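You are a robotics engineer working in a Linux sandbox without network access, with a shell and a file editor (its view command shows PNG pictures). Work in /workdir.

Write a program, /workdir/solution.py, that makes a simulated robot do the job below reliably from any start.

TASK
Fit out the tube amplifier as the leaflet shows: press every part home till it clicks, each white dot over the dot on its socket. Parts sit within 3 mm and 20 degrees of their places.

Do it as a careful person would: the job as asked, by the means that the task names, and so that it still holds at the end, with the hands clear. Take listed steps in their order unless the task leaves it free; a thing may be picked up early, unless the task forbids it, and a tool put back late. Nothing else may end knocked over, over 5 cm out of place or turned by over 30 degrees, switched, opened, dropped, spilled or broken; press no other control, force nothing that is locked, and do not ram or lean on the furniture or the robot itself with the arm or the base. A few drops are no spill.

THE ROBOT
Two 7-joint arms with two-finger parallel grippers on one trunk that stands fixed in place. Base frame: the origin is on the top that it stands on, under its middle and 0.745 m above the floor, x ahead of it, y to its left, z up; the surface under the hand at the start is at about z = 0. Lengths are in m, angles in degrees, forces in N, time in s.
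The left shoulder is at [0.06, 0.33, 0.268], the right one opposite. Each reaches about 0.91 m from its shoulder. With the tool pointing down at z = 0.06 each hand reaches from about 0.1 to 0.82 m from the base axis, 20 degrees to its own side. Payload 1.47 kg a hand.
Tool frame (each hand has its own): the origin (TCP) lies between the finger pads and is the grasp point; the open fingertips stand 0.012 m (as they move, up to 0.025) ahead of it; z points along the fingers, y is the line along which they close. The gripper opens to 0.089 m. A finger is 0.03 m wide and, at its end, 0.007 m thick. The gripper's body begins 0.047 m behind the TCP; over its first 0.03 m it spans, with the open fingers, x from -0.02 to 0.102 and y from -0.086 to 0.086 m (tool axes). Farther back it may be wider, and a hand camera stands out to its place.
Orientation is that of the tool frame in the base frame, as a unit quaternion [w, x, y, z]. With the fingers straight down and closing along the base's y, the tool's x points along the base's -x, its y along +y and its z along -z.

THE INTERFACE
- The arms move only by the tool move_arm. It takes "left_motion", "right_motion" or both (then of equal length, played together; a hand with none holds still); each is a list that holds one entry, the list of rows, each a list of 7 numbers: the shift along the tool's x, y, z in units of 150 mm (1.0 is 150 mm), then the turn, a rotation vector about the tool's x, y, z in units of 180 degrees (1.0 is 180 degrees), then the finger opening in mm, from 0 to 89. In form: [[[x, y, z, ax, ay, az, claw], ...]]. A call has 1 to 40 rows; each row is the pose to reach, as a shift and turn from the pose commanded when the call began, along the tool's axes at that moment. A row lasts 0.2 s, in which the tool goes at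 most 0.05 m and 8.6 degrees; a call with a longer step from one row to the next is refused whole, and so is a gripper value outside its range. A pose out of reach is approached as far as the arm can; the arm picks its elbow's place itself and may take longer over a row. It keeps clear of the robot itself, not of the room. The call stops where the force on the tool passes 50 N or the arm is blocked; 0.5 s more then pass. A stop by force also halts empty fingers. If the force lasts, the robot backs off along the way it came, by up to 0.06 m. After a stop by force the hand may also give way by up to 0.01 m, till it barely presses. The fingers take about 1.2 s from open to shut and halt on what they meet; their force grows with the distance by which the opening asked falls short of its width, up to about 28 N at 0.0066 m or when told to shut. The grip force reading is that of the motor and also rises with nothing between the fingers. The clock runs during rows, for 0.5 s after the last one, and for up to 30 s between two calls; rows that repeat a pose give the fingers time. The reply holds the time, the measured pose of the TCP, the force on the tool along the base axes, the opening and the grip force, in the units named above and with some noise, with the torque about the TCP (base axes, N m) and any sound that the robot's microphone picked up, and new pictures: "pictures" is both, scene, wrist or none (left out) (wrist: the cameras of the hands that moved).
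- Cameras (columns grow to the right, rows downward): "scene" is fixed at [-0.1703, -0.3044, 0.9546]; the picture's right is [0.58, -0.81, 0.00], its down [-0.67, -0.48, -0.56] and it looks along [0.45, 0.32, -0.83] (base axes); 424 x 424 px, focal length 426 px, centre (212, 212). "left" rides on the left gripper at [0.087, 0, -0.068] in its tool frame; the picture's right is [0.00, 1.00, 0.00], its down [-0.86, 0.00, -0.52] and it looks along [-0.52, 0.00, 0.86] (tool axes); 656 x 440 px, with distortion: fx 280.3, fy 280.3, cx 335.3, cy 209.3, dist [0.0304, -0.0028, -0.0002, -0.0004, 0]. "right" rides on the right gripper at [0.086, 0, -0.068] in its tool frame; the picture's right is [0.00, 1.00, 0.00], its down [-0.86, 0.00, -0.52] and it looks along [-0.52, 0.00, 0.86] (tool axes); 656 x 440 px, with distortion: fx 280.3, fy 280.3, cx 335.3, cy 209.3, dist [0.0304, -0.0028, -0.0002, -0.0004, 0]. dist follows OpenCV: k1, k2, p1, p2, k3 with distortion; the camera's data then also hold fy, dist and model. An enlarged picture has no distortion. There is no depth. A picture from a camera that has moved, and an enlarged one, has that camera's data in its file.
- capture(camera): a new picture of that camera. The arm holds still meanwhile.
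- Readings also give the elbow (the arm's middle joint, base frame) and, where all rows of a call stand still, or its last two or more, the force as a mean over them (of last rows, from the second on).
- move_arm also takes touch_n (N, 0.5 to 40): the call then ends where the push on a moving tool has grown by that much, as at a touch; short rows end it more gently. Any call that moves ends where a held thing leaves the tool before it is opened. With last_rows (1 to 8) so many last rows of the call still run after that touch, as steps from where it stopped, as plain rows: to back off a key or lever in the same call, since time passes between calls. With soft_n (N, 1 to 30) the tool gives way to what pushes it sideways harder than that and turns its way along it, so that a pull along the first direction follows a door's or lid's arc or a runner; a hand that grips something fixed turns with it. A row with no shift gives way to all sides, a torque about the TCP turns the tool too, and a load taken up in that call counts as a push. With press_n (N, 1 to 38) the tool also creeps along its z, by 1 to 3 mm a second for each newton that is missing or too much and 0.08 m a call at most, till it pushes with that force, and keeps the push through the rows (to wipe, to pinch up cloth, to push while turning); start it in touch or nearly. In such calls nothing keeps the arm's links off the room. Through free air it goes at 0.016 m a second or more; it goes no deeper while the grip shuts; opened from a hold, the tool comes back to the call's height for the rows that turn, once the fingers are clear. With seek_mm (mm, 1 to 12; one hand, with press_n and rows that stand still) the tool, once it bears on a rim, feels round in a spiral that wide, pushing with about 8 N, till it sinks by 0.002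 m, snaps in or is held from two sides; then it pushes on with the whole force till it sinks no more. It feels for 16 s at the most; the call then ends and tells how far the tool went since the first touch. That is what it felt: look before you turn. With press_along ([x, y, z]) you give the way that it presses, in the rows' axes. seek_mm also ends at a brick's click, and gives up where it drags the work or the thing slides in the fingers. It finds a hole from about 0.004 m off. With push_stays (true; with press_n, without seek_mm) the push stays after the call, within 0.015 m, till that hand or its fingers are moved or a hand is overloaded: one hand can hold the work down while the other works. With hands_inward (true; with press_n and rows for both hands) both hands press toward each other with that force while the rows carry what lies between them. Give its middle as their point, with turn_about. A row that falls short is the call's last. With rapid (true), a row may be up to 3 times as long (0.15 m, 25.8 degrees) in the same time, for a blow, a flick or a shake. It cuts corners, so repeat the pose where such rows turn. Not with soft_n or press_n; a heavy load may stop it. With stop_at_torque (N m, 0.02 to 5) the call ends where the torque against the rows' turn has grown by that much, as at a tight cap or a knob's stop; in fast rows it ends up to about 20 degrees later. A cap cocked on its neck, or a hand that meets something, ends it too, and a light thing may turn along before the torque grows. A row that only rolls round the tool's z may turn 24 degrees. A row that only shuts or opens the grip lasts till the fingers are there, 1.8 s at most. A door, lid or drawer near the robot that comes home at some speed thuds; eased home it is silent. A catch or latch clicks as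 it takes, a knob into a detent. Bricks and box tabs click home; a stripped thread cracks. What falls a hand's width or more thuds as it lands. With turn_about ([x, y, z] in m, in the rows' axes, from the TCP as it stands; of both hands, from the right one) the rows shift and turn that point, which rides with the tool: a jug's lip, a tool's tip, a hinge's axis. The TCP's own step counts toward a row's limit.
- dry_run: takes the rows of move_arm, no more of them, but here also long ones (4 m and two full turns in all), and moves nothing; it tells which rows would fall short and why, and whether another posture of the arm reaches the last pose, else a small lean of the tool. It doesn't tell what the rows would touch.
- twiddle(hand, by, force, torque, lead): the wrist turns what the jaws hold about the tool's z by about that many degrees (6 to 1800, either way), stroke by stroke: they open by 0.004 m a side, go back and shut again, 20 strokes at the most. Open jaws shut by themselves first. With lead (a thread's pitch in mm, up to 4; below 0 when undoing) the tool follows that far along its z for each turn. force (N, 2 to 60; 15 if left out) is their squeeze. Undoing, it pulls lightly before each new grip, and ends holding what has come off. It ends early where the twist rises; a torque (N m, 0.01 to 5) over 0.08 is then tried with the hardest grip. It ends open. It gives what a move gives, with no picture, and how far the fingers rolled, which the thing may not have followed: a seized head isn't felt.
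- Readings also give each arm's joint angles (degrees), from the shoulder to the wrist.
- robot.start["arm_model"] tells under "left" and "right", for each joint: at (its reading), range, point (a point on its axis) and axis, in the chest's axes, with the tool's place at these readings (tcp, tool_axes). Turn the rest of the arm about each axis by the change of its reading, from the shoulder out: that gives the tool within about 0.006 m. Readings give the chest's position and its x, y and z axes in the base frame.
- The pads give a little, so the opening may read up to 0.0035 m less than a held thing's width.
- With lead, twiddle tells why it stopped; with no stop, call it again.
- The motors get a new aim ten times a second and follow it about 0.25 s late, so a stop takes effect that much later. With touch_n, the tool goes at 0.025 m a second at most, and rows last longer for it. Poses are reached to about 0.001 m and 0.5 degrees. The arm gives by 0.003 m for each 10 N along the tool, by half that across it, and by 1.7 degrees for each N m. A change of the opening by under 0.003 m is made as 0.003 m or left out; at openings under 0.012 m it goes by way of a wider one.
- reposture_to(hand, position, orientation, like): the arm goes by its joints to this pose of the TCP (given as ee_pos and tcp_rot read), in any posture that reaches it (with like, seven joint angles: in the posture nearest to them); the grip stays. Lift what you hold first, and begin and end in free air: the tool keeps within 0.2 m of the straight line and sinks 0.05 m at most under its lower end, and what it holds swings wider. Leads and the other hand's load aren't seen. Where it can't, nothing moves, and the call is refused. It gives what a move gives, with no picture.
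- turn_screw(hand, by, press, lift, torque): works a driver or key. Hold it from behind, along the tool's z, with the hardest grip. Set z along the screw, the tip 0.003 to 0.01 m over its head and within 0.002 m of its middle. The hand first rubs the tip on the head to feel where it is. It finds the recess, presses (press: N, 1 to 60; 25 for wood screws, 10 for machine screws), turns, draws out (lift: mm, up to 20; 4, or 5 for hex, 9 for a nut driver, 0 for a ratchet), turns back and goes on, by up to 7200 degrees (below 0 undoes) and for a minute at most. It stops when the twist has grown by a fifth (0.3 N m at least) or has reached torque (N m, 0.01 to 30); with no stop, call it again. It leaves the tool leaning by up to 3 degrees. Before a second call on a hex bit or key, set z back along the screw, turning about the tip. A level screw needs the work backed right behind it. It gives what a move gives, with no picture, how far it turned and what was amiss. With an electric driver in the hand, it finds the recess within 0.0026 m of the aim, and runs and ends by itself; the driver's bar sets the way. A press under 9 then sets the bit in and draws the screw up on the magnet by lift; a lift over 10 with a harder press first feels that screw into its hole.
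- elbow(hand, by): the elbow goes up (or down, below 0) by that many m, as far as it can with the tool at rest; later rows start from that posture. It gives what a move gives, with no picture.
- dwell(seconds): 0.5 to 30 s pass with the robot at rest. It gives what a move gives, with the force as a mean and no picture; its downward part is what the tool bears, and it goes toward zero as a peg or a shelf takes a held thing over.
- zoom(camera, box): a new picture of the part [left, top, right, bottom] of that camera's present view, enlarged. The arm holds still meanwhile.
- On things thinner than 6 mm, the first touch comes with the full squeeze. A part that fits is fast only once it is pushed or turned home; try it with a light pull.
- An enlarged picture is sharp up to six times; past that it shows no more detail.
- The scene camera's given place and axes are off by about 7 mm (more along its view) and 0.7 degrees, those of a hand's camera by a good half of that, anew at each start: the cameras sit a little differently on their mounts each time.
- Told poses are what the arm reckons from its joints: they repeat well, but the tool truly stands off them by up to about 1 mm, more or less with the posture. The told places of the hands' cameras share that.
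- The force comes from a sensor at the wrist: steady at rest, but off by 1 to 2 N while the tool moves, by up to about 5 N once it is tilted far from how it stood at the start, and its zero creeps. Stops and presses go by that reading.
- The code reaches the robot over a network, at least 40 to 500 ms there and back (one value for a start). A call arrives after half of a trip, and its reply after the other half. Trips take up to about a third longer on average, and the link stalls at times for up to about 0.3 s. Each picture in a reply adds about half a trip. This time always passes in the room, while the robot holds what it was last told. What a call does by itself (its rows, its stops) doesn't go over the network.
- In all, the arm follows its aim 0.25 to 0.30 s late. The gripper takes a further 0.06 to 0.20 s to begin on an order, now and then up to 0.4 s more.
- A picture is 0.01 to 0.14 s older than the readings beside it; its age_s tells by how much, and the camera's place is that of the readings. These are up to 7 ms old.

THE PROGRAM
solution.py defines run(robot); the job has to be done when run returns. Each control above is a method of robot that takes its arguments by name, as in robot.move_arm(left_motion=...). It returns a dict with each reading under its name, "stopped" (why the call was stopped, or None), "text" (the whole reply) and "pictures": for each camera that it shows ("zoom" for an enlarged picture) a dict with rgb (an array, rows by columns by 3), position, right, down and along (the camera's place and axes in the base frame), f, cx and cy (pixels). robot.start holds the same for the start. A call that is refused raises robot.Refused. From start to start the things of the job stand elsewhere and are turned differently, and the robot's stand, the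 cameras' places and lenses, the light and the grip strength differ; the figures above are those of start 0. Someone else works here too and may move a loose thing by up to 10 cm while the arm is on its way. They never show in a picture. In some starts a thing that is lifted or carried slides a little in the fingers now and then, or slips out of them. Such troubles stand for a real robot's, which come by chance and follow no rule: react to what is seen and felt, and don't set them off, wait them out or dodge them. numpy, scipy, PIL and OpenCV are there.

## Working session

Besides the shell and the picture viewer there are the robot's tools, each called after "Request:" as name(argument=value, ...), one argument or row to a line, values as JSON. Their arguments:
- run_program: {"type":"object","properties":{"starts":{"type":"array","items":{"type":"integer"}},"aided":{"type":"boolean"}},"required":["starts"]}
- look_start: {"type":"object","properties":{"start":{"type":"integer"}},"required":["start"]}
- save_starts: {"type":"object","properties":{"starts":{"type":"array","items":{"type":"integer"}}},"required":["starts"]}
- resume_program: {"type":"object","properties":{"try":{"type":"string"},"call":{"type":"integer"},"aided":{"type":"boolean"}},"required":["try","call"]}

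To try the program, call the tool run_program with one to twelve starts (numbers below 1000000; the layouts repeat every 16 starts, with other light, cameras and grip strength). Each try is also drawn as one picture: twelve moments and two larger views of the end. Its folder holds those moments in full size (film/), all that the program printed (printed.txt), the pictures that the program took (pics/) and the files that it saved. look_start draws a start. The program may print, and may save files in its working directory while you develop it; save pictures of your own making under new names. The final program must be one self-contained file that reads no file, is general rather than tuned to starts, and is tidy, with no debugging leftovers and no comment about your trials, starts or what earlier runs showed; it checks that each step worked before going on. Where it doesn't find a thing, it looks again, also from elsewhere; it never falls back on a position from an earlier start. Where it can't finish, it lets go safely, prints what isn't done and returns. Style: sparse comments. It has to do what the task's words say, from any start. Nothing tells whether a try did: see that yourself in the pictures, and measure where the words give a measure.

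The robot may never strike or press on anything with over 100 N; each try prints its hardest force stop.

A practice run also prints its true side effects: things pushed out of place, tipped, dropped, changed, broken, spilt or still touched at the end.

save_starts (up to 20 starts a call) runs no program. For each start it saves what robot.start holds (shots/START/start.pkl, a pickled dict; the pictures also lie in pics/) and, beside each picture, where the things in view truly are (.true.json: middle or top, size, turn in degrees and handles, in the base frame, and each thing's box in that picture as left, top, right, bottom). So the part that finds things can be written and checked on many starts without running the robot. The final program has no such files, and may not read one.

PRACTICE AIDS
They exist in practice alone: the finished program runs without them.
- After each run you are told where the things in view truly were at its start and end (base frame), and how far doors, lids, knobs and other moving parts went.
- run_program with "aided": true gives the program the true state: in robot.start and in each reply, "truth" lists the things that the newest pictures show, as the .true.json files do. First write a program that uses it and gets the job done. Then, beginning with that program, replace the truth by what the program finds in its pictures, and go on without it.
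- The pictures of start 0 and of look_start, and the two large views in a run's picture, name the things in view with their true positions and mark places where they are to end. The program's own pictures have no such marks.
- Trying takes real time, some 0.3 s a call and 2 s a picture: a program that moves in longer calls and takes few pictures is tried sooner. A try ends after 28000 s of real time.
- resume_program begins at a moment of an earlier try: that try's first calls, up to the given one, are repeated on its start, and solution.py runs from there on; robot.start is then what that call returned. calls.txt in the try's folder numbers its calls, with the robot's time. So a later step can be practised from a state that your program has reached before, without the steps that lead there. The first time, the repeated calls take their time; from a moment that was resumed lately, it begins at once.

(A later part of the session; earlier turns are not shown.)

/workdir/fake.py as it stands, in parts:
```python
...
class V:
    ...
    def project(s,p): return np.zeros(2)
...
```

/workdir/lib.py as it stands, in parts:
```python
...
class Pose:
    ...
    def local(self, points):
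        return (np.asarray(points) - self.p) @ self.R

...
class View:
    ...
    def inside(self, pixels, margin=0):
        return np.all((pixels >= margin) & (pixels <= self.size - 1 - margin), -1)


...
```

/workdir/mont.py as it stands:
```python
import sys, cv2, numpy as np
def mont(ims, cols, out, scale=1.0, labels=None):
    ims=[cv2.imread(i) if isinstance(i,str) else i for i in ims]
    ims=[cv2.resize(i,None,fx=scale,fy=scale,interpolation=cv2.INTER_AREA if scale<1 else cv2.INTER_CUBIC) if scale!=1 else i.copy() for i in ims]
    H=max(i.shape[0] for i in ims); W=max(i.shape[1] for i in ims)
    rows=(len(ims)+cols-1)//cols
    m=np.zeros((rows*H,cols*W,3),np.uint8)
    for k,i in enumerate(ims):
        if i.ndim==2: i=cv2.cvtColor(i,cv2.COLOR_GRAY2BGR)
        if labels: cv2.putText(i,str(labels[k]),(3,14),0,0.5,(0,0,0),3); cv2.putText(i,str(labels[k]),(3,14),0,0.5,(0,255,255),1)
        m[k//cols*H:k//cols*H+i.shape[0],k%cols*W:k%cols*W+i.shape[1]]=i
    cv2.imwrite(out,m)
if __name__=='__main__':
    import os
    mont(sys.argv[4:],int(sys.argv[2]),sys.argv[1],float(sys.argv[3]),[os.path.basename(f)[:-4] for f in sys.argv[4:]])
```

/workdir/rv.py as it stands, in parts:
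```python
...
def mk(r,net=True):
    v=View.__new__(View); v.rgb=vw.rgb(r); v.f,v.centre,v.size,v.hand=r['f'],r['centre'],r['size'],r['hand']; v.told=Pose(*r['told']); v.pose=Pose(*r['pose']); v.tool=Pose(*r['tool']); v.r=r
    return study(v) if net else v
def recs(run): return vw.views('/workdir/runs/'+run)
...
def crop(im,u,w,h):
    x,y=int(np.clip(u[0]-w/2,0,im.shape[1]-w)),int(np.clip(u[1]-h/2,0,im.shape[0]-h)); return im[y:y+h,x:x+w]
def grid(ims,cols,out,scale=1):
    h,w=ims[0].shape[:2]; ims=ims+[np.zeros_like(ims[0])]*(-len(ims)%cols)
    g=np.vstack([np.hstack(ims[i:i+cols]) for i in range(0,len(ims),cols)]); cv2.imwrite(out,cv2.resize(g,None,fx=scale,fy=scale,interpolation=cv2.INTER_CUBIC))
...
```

```bash
cd /workdir && export OMP_NUM_THREADS=1 && cat fake.py && grep -E "\*\*|survey|found" runs/030_start88/log.txt | cut -c1-150 | head -40; cat > tmp/v8.py <<'E'
import sys; sys.path.insert(0,'/workdir')
from rv import *
R=recs('030_start88'); P=np.array([.224,.09,.015]); c=[]
for r in R[:200]:
    v=mk(r,False)
    if v.inside(v.project(P),70) and v.pose.local(P)[2]>0: c.append((np.linalg.norm(v.pose.p-P)+.3*np.linalg.norm((v.pose.p-P)[:2]),v))
c.sort(key=lambda x:x[0]); grid([crop(np.ascontiguousarray(v.rgb[...,::-1]),v.project(P),280,280) for _,v in c[:12:2]],3,'/workdir/tmp/m.png',1.7)
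E
python3 tmp/v8.py
```

```text
"""kinematic stand-in: python3 fake.py layouts..."""
import sys, time, traceback; sys.path.insert(0,'/workdir')
from raster import layout, loadc, RUNS
from lib import *; import lib, pickle
np.set_printoptions(precision=2,suppress=True,linewidth=170)
class R: Refused=KeyboardInterrupt
def play(k,verbose):
    rb=R(); rb.start=pickle.load(open(f'/workdir/shots/{k}/start.pkl','rb')); J=Job(rb); fx,parts=layout(k); out=[]
    def survey(): J.sweep(); J.stale=False; out.append('SURVEY')
    import signal; signal.signal(signal.SIGALRM,lambda *a:1/0); signal.alarm(150)
    J.bench.fixtures=[Thing(CHASSIS,loadc(RUNS[k])['C'])]+[Thing(s,P) for s,P in fx]; J.bench.loose=[Thing([kd],P) for kd,P in parts]
    J.survey=survey; J.recheck=J.confirm=lambda *a:0; J.bench.update=lambda *a:0
    def measure(h,v): h.sure=True; h.held.keyed=True; h.held.pose=h.held.pose if not h.held.kind.dot or getattr(h.held,'r',0) else h.held.pose.rolled(0); h.held.r=1
    J.measure=measure
    def push(h,seat,goal):
        h.move(goal); h.clicks+=1; out.append(f'>{h.name[0]}{J.best_seat(h,h.held,h.width)[0]:.1f}')
    J.push=push
    for n in ('pass_over','set_down'):
        def g(*a,f=getattr(J,n),n=n): out.append(n[:3]); return f(*a)
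        setattr(J,n,g)
    tv=J.travel
    def travel(h,goal,*a):
        try: tv(h,goal,*a)
        except Setback: out.append(f'[{sys._getframe(1).f_code.co_name} {h.aim.p} q{np.degrees(h.q).round()} -> {goal.p} {np.degrees(h.chain.solve(goal)).round()}]'); raise
    J.travel=travel; sh=J.shut
    def shut(h,grip,part):
        h.fake=grip.width-.0005
        if part in J.bench.loose: out.append(f'| {part.kind.name[:3]} {h.name[0]}{grip.use[0].upper()}{J.choose_grip(h,part)[0]:.1f}'+(f'@{angle(h.tool.axis,-Z):.0f}' if angle(h.tool.axis,-Z)>20 else ''))
        sh(h,grip,part)
    J.shut=shut
    sd=J.set_down
    def set_down(h):
        n=len(J.bench.loose); sd(h); p=J.bench.loose[-1]; out.append(f't{p.tilt:.0f}')
        up=not p.kind.waists and p.tilt<45 or p.tilt<10; low=.01 if J.bench.floors()(p.middle[None]+.05*X)!=0 else 0
        a=Z if up else unit(p.pose.axis*[1,1,0]); m=p.middle*[1,1,0]+Z*(.01+(p.kind.length/2 if up else p.kind.radius)); p.pose=along(m-a*p.kind.length/2,a)
    J.set_down=set_down
    def hm(h,goal,opening=None,stride=.03,**o):
        q=h.chain.follow(h.q,between(h.aim,goal))
        if q is None or h.chain.strain(q)==np.inf: out.append('!short'); return False
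        h.q=q; h.aim=h.tool=goal
        if opening is not None: h.asked=opening; h.width=opening or getattr(h,'fake',0)
        return True
    def sw(h,goal,posture): h.q=posture; h.aim=h.tool=goal; return True
    Hand.move=hm; Hand.swing_to=sw; Hand.capture=lambda h:V(); lib.print=lambda s:out.append('**'+s[9:])
    def fit(things,*a,**k):
        for t in things: t.matched=t.seen=100
    lib.fit=fit; t=time.process_time()
    try:
        for kind in KINDS: J.fit_all(kind)
        J.clear_hands()
    except Exception: out.append(traceback.format_exc()[-600:])
    print(k,sum(s.filled for s in J.bench.seats),f'cpu {time.process_time()-t:.0f}',' '.join(out)[:1300] if verbose else ' '.join(o for o in (' '.join(out)).split('|') if '*' in o or '!' in o or 'set' in o or re.search(r'[a-zA-Z][4-9]\.|[a-zA-Z]1\d\.',o))[:900],flush=True)
class V:
    def within(s,p): return s
    def project(s,p): return np.zeros(2)
for k in map(int,sys.argv[1:]): play(k,0)
[0 0s] survey
[76 92s]     found [1, 4, 2, 2, 3, 3, 1] fix [(0, np.float64(0.94)), (2, np.float64(0.96)), (1, np.float64(0.96)), (3, np.float64(0.77))] trim [[5.8, 
[129 171s] ** Setback: the rectifier tube does not go into its socket
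[209 255s] ** Setback: the power tube has moved
[375 477s] ** Setback: no loose power tube is in sight
[375 477s] survey
[414 522s]     found [0, 1, 2, 3, 3, 3, 1] fix [(0, np.float64(0.93)), (2, np.float64(0.97)), (1, np.float64(0.97)), (3, np.float64(0.79))] trim [[5.4
[414 522s] ** Setback: no loose power tube is in sight
[414 522s] survey
[451 567s]     found [0, 1, 2, 3, 3, 4, 1] fix [(0, np.float64(0.94)), (2, np.float64(0.96)), (1, np.float64(0.97)), (3, np.float64(0.8))] trim [[5.5,
[451 567s] ** Setback: no loose power tube is in sight
[451 567s] survey
[484 607s]    REFUSED reposture_to it found no way there; nothing moved [0.19198852246573617, -0.3929582865344859, 0.21860382533577846] [-60. -86.   0
[485 608s]    REFUSED reposture_to it found no way there; nothing moved [0.19198852246573617, -0.3929582865344859, 0.2462953127201759] [-60. -83.  -0.
[489 613s]     found [0, 1, 2, 3, 3, 3, 1] fix [(0, np.float64(0.94)), (2, np.float64(0.96)), (1, np.float64(0.96)), (3, np.float64(0.54))] trim [[6.1
[489 613s] ** Setback: no loose power tube is in sight
[489 613s] survey
[525 658s]     found [0, 1, 2, 3, 3, 4, 1] fix [(0, np.float64(0.93)), (2, np.float64(0.97)), (1, np.float64(0.96)), (3, np.float64(0.76))] trim [[5.2
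[525 658s] ** Setback: no loose power tube is in sight
[525 658s] survey
[559 698s]    REFUSED reposture_to it found no way there; nothing moved [0.15777829195228832, -0.5083855523151961, 0.2586038253357784] [-62. -82.   0.
[560 699s]    REFUSED reposture_to it found no way there; nothing moved [0.15777829195228832, -0.5083855523151961, 0.2586038253357784] [-62. -82.   0.
[562 701s]    REFUSED reposture_to it found no way there; nothing moved [0.15777829195228832, -0.5083855523151961, 0.30629531272017585] [-62. -78.  -0
[563 703s]    REFUSED reposture_to it found no way there; nothing moved [0.15777829195228832, -0.5083855523151961, 0.2586038253357784] [-62. -82.   0.
[564 705s]    REFUSED reposture_to it found no way there; nothing moved [0.15777829195228832, -0.5083855523151961, 0.2586038253357784] [-62. -82.   0.
[566 707s]    REFUSED reposture_to it found no way there; nothing moved [0.15777829195228832, -0.5083855523151961, 0.30629531272017585] [-62. -78.  -0
[567 708s]    REFUSED reposture_to it found no way there; nothing moved [0.15777829195228832, -0.5083855523151961, 0.2586038253357784] [-62. -82.   0.
[568 709s]    REFUSED reposture_to it found no way there; nothing moved [0.15777829195228832, -0.5083855523151961, 0.2586038253357784] [-62. -82.   0.
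[569 710s]    REFUSED reposture_to it found no way there; nothing moved [0.15777829195228832, -0.5083855523151961, 0.30629531272017585] [-62. -78.  -0
[570 711s]    REFUSED reposture_to it found no way there; nothing moved [0.15777829195228832, -0.5083855523151961, 0.2586038253357784] [-62. -82.   0.
[571 711s]    REFUSED reposture_to it found no way there; nothing moved [0.15777829195228832, -0.5083855523151961, 0.2586038253357784] [-62. -82.   0.
[572 712s]    REFUSED reposture_to it found no way there; nothing moved [0.15777829195228832, -0.5083855523151961, 0.30629531272017585] [-62. -78.  -0
[572 712s]     found [0, 1, 2, 3, 3, 3, 1] fix [(0, np.float64(0.93)), (2, np.float64(0.96)), (1, np.float64(0.96)), (3, np.float64(0.81))] trim [[5.7
[572 712s] ** Setback: no loose power tube is in sight
[572 712s] survey
[586 730s]    REFUSED reposture_to it found no way there; nothing moved [0.21457193041473005, -0.3757128071019183, 0.21860382533577846] [-46. -87.   0
[612 759s]     found [0, 1, 2, 3, 3, 3, 1] fix [(0, np.float64(0.95)), (2, np.float64(0.95)), (1, np.float64(0.97)), (3, np.float64(0.54))] trim [[5.7
[612 759s] ** Setback: no loose power tube is in sight
[612 759s] survey
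[647 800s]     found [0, 1, 2, 3, 3, 4, 1] fix [(0, np.float64(0.93)), (2, np.float64(0.97)), (1, np.float64(0.97)), (3, np.float64(0.78))] trim [[5.1
```

View /workdir/tmp/m.png

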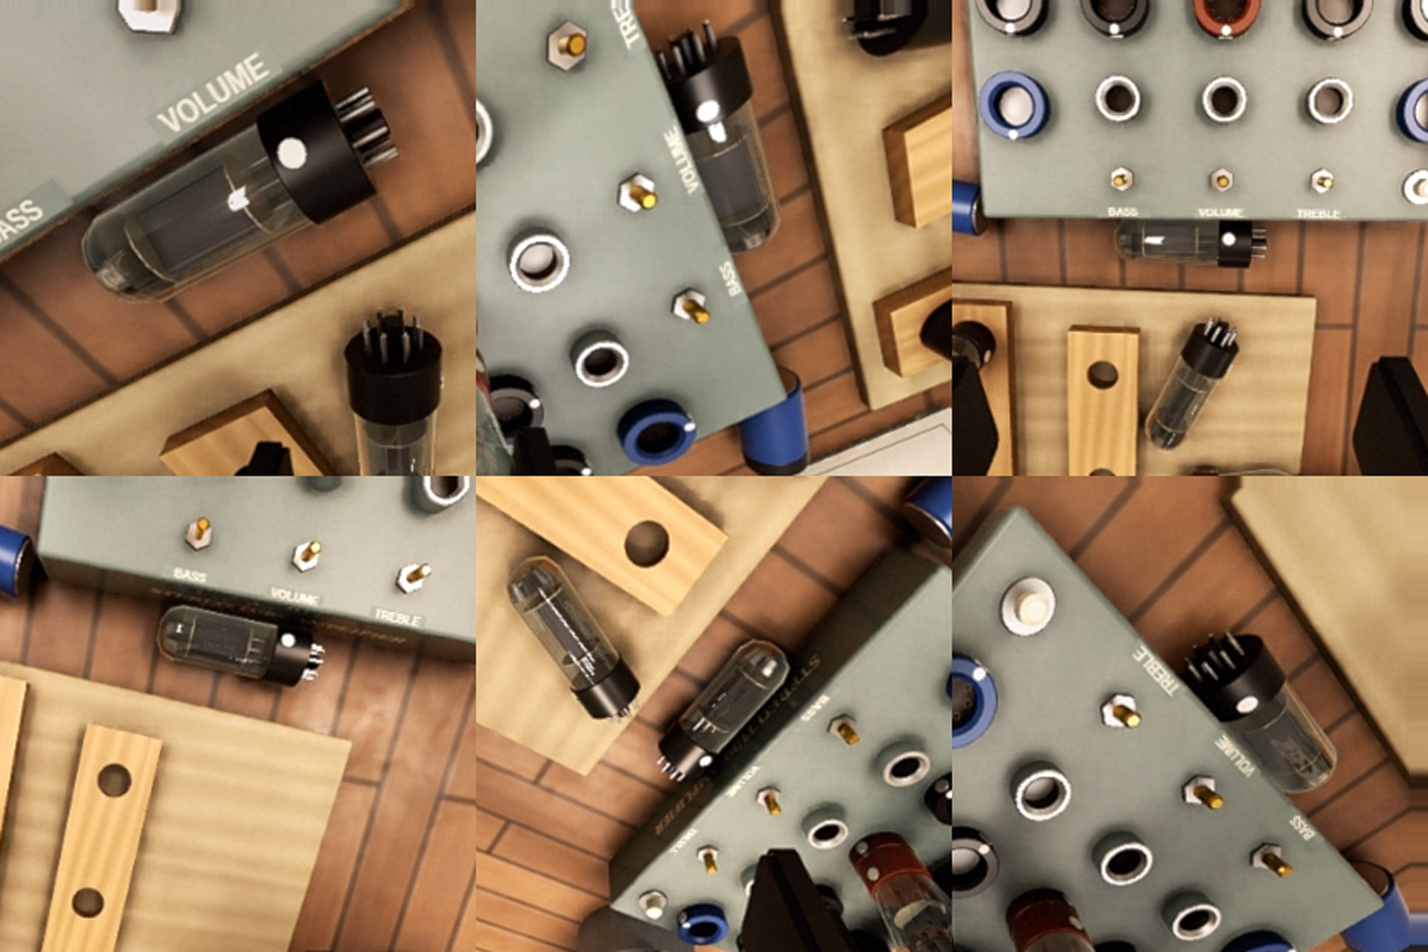

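```bash
cd /workdir; tail -5 tmp/net7.log; wc -l src/*
```

```text
50 [0.4949 0.1186 0.1393 0.0957] 7
500 [0.7251 0.1496 0.1523 0.1289] 70
1000 [0.8018 0.1665 0.1628 0.125 ] 143
1500 [0.8278 0.1662 0.1614 0.1312] 217
  117 src/a_base.py
  261 src/b_arm.py
  171 src/c_shapes.py
  371 src/d_sight.py
  192 src/e_grips.py
  103 src/f_bench.py
  526 src/g_job.py
 1741 total
```

```bash
cd /workdir; cat src/a_base.py src/b_arm.py
```

```text
"""Fit out the tube amplifier: find the parts, stand them up between the two hands, press them home."""
import base64
import contextlib
import copy
import functools
import itertools
import lzma
import re
from dataclasses import dataclass, field, replace

import cv2
import numpy as np
from scipy.linalg import block_diag
from scipy.spatial import ConvexHull
from scipy.spatial.transform import Rotation

X, Y, Z = np.eye(3)
DOWN = np.diag([-1.0, 1.0, -1.0])
OPEN = 0.089


class Setback(Exception):
    """A step did not work out; the caller looks again and retries."""


class Moved(Setback):
    """Things are no longer where they were seen; the whole table has to be looked over."""


def unit(v):
    v = np.asarray(v, float)
    return v / max(np.linalg.norm(v), 1e-12)


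def cross(a, b):
    return np.array([a[1] * b[2] - a[2] * b[1], a[2] * b[0] - a[0] * b[2], a[0] * b[1] - a[1] * b[0]])


def rodrigues(w):
    return cv2.Rodrigues(np.asarray(w, float))[0]


def rotvec(R):
    return Rotation.from_matrix(R).as_rotvec()


def turn(axis, degrees):
    return rodrigues(unit(axis) * np.radians(degrees))


def wrap(degrees):
    return (degrees + 180.0) % 360.0 - 180.0


def heading(v):
    return float(np.degrees(np.arctan2(v[1], v[0])))


def level(degrees):
    return np.array([np.cos(np.radians(degrees)), np.sin(np.radians(degrees)), 0.0])


def angle(a, b):
    return float(np.degrees(np.arccos(np.clip(unit(a) @ unit(b), -1, 1))))


def swing(a, b):
    """Rotation vector of the shortest turn from direction a to direction b."""
    return unit(cross(a, b)) * np.radians(angle(a, b))


def frame(z, x):
    z = unit(z)
    x = unit(x - (x @ z) * z)
    return np.column_stack([x, cross(z, x), z])


def pointing_down(camera_side):
    return frame(-Z, level(camera_side))


@dataclass
class Pose:
    p: np.ndarray = field(default_factory=lambda: np.zeros(3))
    R: np.ndarray = field(default_factory=lambda: np.eye(3))

    def __matmul__(self, other):
        return Pose(self.p + self.R @ other.p, self.R @ other.R)

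    def inverse(self):
        return Pose(-self.R.T @ self.p, self.R.T)

    def apply(self, points):
        return np.asarray(points) @ self.R.T + self.p

    def local(self, points):
        return (np.asarray(points) - self.p) @ self.R

    def shifted(self, by):
        return Pose(self.p + by, self.R)

    def advanced(self, by):
        return self.shifted(by * self.axis)

    def rolled(self, degrees):
        return Pose(self.p, self.R @ turn(Z, degrees))

    def gap(self, other):
        return np.linalg.norm(self.p - other.p), np.degrees(np.linalg.norm(rotvec(self.R.T @ other.R)))

    def kinship(self, poses, distance, degrees):
        """About how many of the poses are much like this one."""
        return sum(np.exp(-(off / distance) ** 2 - (turned / degrees) ** 2) for off, turned in map(self.gap, poses))

    @property
    def axis(self):
        return self.R[:, 2]


# ---------------------------------------------------------------- arms

class Chain:
    """Kinematics of one arm."""

    STIFFNESS = np.array([1300, 1100, 750, 750, 500, 700, 700])  # N m per radian

    def __init__(self, model, chest):
        self.chest = chest
        self.at = np.radians(model["at"])
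        self.low, self.high = np.radians(model["range"]).T
        self.points = np.array(model["point"])
        self.axes = np.array([unit(a) for a in model["axis"]])
        self.tool = Pose(np.array(model["tcp"]), np.array(model["tool_axes"]).T)
        self.shoulder = chest.apply(self.points[0])

    def forward(self, q):
        R, p = self.chest.R, self.chest.p
        points, axes = np.empty((7, 3)), np.empty((7, 3))
        for i in range(7):
            points[i], axes[i] = R @ self.points[i] + p, R @ self.axes[i]
            R = R @ rodrigues(self.axes[i] * (q[i] - self.at[i]))
            p = points[i] - R @ self.points[i]
        return Pose(p, R) @ self.tool, points, axes

    def converge(self, q, goal, locked=None):
        """The joint angles near q that put the tool at the goal, or None."""
        for _ in range(25):
            tool, points, axes = self.forward(q)
            error = np.r_[goal.p - tool.p, 0.25 * cv2.Rodrigues(goal.R @ tool.R.T)[0].ravel()]
            if np.abs(error).max() < 0.001:
                return q
            J = np.vstack([np.cross(axes, tool.p - points).T, 0.25 * axes.T]) * (np.arange(7) != locked)
            move = J.T @ np.linalg.solve(J @ J.T + 1e-4 * np.eye(6), error)
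            q = q + move * min(1.0, 0.4 / max(np.abs(move).max(), 1e-9))
        return None

    def solve(self, goal):
        """The posture that has the elbow on top, or as near that as the wrist's range allows."""
        q = np.radians([heading(goal.p - 0.25 * goal.axis - self.shoulder) * self.axes[0, 2], -10, 0, 100, 0, 90, 0])
        tool, _, axes = self.forward(q)
        q[6] = np.radians(heading(tool.R.T @ goal.R[:, 0])) * (axes[6] @ tool.axis)
        q = self.converge(q, goal, locked=2)
        if q is None:
            return None
        wrist = wrap(np.degrees(q[6]))
        q[6] = np.radians(np.clip(wrist, -168, 168))
        return q if abs(wrist) <= 168 else self.converge(q, goal, locked=6)

    def follow(self, q, poses):
        """The posture at the end of a short path that starts from q."""
        for pose in poses:
            q = None if q is None else self.converge(q, pose)
        return q

    def yielding(self, q):
        """How far the tool shifts and turns for each newton that pushes it up."""
        tool, points, axes = self.forward(q)
        J = np.vstack([np.cross(axes, tool.p - points).T, axes.T])
        return np.split(J @ (J[2] / self.STIFFNESS), 2)

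    def strain(self, q):
        """Grows as a joint nears its end, the elbow straightens or it swings aside."""
        if q is None:
            return np.inf
        room = np.degrees(np.minimum(q - self.low, self.high - q))
        room[3] = min(room[3] * 2, np.degrees(q[3]) - 20)
        cost = np.sum(np.clip(1 - room / 20, 0, None) ** 2) + q[2] ** 2 + (max(0, 70 - np.degrees(q[3])) / 25) ** 2
        return float(cost) if room.min() > 2 else np.inf


def between(a, b, stride=0.04, twist=8.0):
    """Evenly spaced poses that lead from a to b."""
    step = rotvec(a.R.T @ b.R)
    count = int(np.ceil(max(np.linalg.norm(b.p - a.p) / stride, np.degrees(np.linalg.norm(step)) / twist, 1)))
    return [Pose(a.p + t * (b.p - a.p), a.R @ rodrigues(t * step)) for t in np.arange(1, count + 1) / count]


class View:
    """An undistorted picture with its camera."""

    def __init__(self, picture, hand=None, tool=None):
        self.hand, self.tool = hand, tool
        self.rgb = np.ascontiguousarray(picture["rgb"][:, :, :3])
        self.f = float(picture["f"])
        self.centre = np.array([picture["cx"], picture["cy"]], float) - 0.5
        if "dist" in picture:
            K = np.array([[self.f, 0, self.centre[0]], [0, picture.get("fy", self.f), self.centre[1]], [0, 0, 1]])
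            plain = K.copy()
            plain[1, 1] = self.f
            maps = cv2.initUndistortRectifyMap(K, np.asarray(picture["dist"], float), None, plain,
                                               self.rgb.shape[1::-1], cv2.CV_32FC1)
            self.rgb = cv2.remap(self.rgb, *maps, cv2.INTER_CUBIC, borderMode=cv2.BORDER_REPLICATE)
        self.told = Pose(np.array(picture["position"], float),
                         frame(np.array(picture["along"]), np.array(picture["right"])))
        self.pose = self.told
        self.size = np.array(self.rgb.shape[1::-1])

    def project(self, points):
        c = self.pose.local(points)
        return self.centre + self.f * c[..., :2] / np.maximum(c[..., 2:], 1e-3)

    def rays(self, pixels):
        d = (np.asarray(pixels, float) - self.centre) / self.f
        return np.concatenate([d, np.ones(d.shape[:-1] + (1,))], -1) @ self.pose.R.T

    def within(self, frame_):
        """The same picture with its camera given in another frame."""
        view = copy.copy(self)
        view.pose = frame_.inverse() @ self.pose
        return view

    def inside(self, pixels, margin=0):
        return np.all((pixels >= margin) & (pixels <= self.size - 1 - margin), -1)


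class Hand:
    """One arm with its gripper and camera."""

    def __init__(self, robot, name):
        start = robot.start
        self.robot, self.name = robot, name
        self.side = 1 if name == "left" else -1
        self.chain = Chain(start["arm_model"][name],
                           Pose(np.array(start["chest position"]), np.array(start["chest axes"]).T))
        self.base = self.chain.shoulder * [1, 1, 0]
        self.asked, self.clicks, self.balked = OPEN, 0, []
        self.read(start)
        self.aim = self.tool
        self.mount = self.tool.inverse() @ View(start["pictures"][name]).told
        self.trim = Pose()
        self.held = self.grip = None
        self.sure = False

    def read(self, reply):
        w, x, y, z = reply[self.name + "_tcp_rot"]
        self.tool = Pose(np.array(reply[self.name + "_ee_pos"], float), Rotation.from_quat([x, y, z, w]).as_matrix())
        self.q = np.radians(reply[self.name + "_joint angles"])
        self.force = np.array(reply[self.name + "_contact_force"], float)
        self.width = float(reply[self.name + "_grip_width"])
        self.listen(reply)

    def listen(self, reply):
        """Count the clicks of parts going home, less the pops of parts coming loose."""
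        for sound in re.findall("snap|click|pop", " ".join(re.findall("heard:.*", reply["text"]))):
            self.clicks += -1 if sound == "pop" else 1

    def arrive(self, reply, goal):
        """Take in the reply to a move and tell whether the goal was reached."""
        self.read(reply)
        (off, turned), load = self.tool.gap(goal), np.linalg.norm(self.force)
        arrived = not reply["stopped"] and off < 0.012 + 0.001 * load and turned < 3 + 0.1 * load
        self.aim = goal if arrived else self.tool
        if self.held and ("left the tool" in str(reply["stopped"]) or abs(self.width - self.grip.width) > 0.002):
            self.check_hold()
        return arrived

    def check_hold(self):
        held, self.held = self.held, None
        self.jaws(0)
        if self.width < 0.004:
            raise Moved(f"the {held.kind.name} slipped out of the fingers")
        self.held, self.grip.width = held, self.width

    def move(self, goal, opening=None, stride=0.03, **options):
        """One straight move; tells whether it got to the goal."""
        poses = between(self.aim, goal, max(stride, self.aim.gap(goal)[0] / 38))
        steps = [self.aim.inverse() @ pose for pose in poses + [goal] * (len(poses) > 1)]
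        self.asked = self.asked if opening is None else float(np.clip(opening, 0, OPEN))
        rows = [[*map(float, step.p / 0.15), *map(float, rotvec(step.R) / np.pi), 1000 * self.asked] for step in steps]
        return self.arrive(self.robot.move_arm(**{self.name + "_motion": [rows]}, **options), goal)

    def go(self, goal, opening=None):
        if not self.move(goal, opening) or self.tool.gap(goal)[0] > 0.004:
            self.aim = self.tool
            raise Setback(f"the {self.name} hand stopped short")

    def feel(self, goal, force, stride=0.002):
        """Move straight to the goal or till the push grows by force; tells whether something was met."""
        return not self.move(goal, stride=stride, touch_n=force)

    def bear(self, goal):
        """Creep down to the goal, and give the push after each step.

        The arm yields sideways under load, so it aims beside the goal by as much. It also follows a guide a little."""
        rest, (shift, tip), load, guided = self.force, self.chain.yielding(self.q), np.zeros(3), np.zeros(3)
        for _ in range(45):
            coming = load[2] + 3 * (load[2] > 2)
            aim = goal.p + guided - coming * shift
            moved = self.move(Pose(np.r_[aim[:2], self.aim.p[2] - 0.002], rodrigues(-coming * tip) @ goal.R))
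            load = self.force - rest
            guided = np.clip(guided + 0.0002 * (load - np.clip(load, -0.7, 0.7)), -0.0015, 0.0015)
            yield load[2]
            if not moved or self.tool.p[2] < goal.p[2]:
                return

    def ease(self):
        """Take the load off without stirring."""
        self.move(self.tool)

    def jaws(self, opening):
        self.move(self.aim, opening)

    def let_go(self, play, away):
        self.held = None
        self.jaws(self.width + play)
        self.move(self.aim.shifted(away), stride=0.015)

    def swing_to(self, goal, posture):
        """Go by the joints; tells whether the robot accepted the way."""
        x, y, z, w = Rotation.from_matrix(goal.R).as_quat().tolist()
        try:
            reply = self.robot.reposture_to(hand=self.name, position=goal.p.tolist(), orientation=[w, x, y, z],
                                            like=np.degrees(posture).tolist())
        except self.robot.Refused:
            return False
        if not self.arrive(reply, goal):
            raise Setback(f"the {self.name} hand stopped on its way")
        return True

    def roll_to(self, wrist):
        """Turn the last joint alone to that angle."""
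        posture = np.r_[self.q[:6], np.radians(wrist)]
        tool, _, axes = self.chain.forward(self.q)
        if not self.swing_to(self.aim.rolled((wrist - np.degrees(self.q[6])) * (axes[6] @ tool.axis)), posture):
            raise Setback(f"the {self.name} hand cannot roll here")

    def crowding(self, pose):
        """The cost of having the wrist or the camera near the other arm's shoulder."""
        spine = pose.apply([[0, 0, -0.06], [0, 0, -0.18], [0, 0, -0.3], [0.065, 0, -0.08]])
        room = np.linalg.norm((spine - self.base * [1, -1, 1])[:, :2], axis=1).min()
        return 5 * (max(0, 0.21 - room) / 0.08) ** 2 if room > 0.12 else np.inf

    def effort(self, *poses):
        """The cost of going to the first pose and on through the others."""
        q = self.chain.solve(poses[0])
        if q is None:
            return np.inf
        return np.abs(q - self.q).max() / 8 + max(self.chain.strain(self.chain.follow(q, [pose])) + self.crowding(pose)
                                                  + 3 * pose.kinship(self.balked, 0.05, 15) for pose in poses)

    def stretch(self, point):
        """The cost of working at that point from above; 8 where the hand cannot."""
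        way = (point - self.base)[:2]
        pose = Pose(point, pointing_down(heading(point - self.base * [1, -1, 1])))
        strain = self.chain.strain(self.chain.solve(Pose(point, pointing_down(heading(way)))))
        return min(8.0, strain + self.crowding(pose) + 2 * max(0, np.linalg.norm(way) - 0.45))

    def camera_at(self, eye, target, side):
        """Tool pose that puts the camera at eye, on the given side of the tool, with target clear of the fingers."""
        sight = frame(target - eye, cross(Z, -level(side)))
        return Pose(np.asarray(eye, float), sight @ turn(X, -12)) @ self.mount.inverse()

    def capture(self):
        reply = self.robot.capture(camera=self.name)
        self.listen(reply)
        view = View(reply["pictures"][self.name], self.name, self.tool)
        view.pose = view.told @ self.trim
        return study(view)
```

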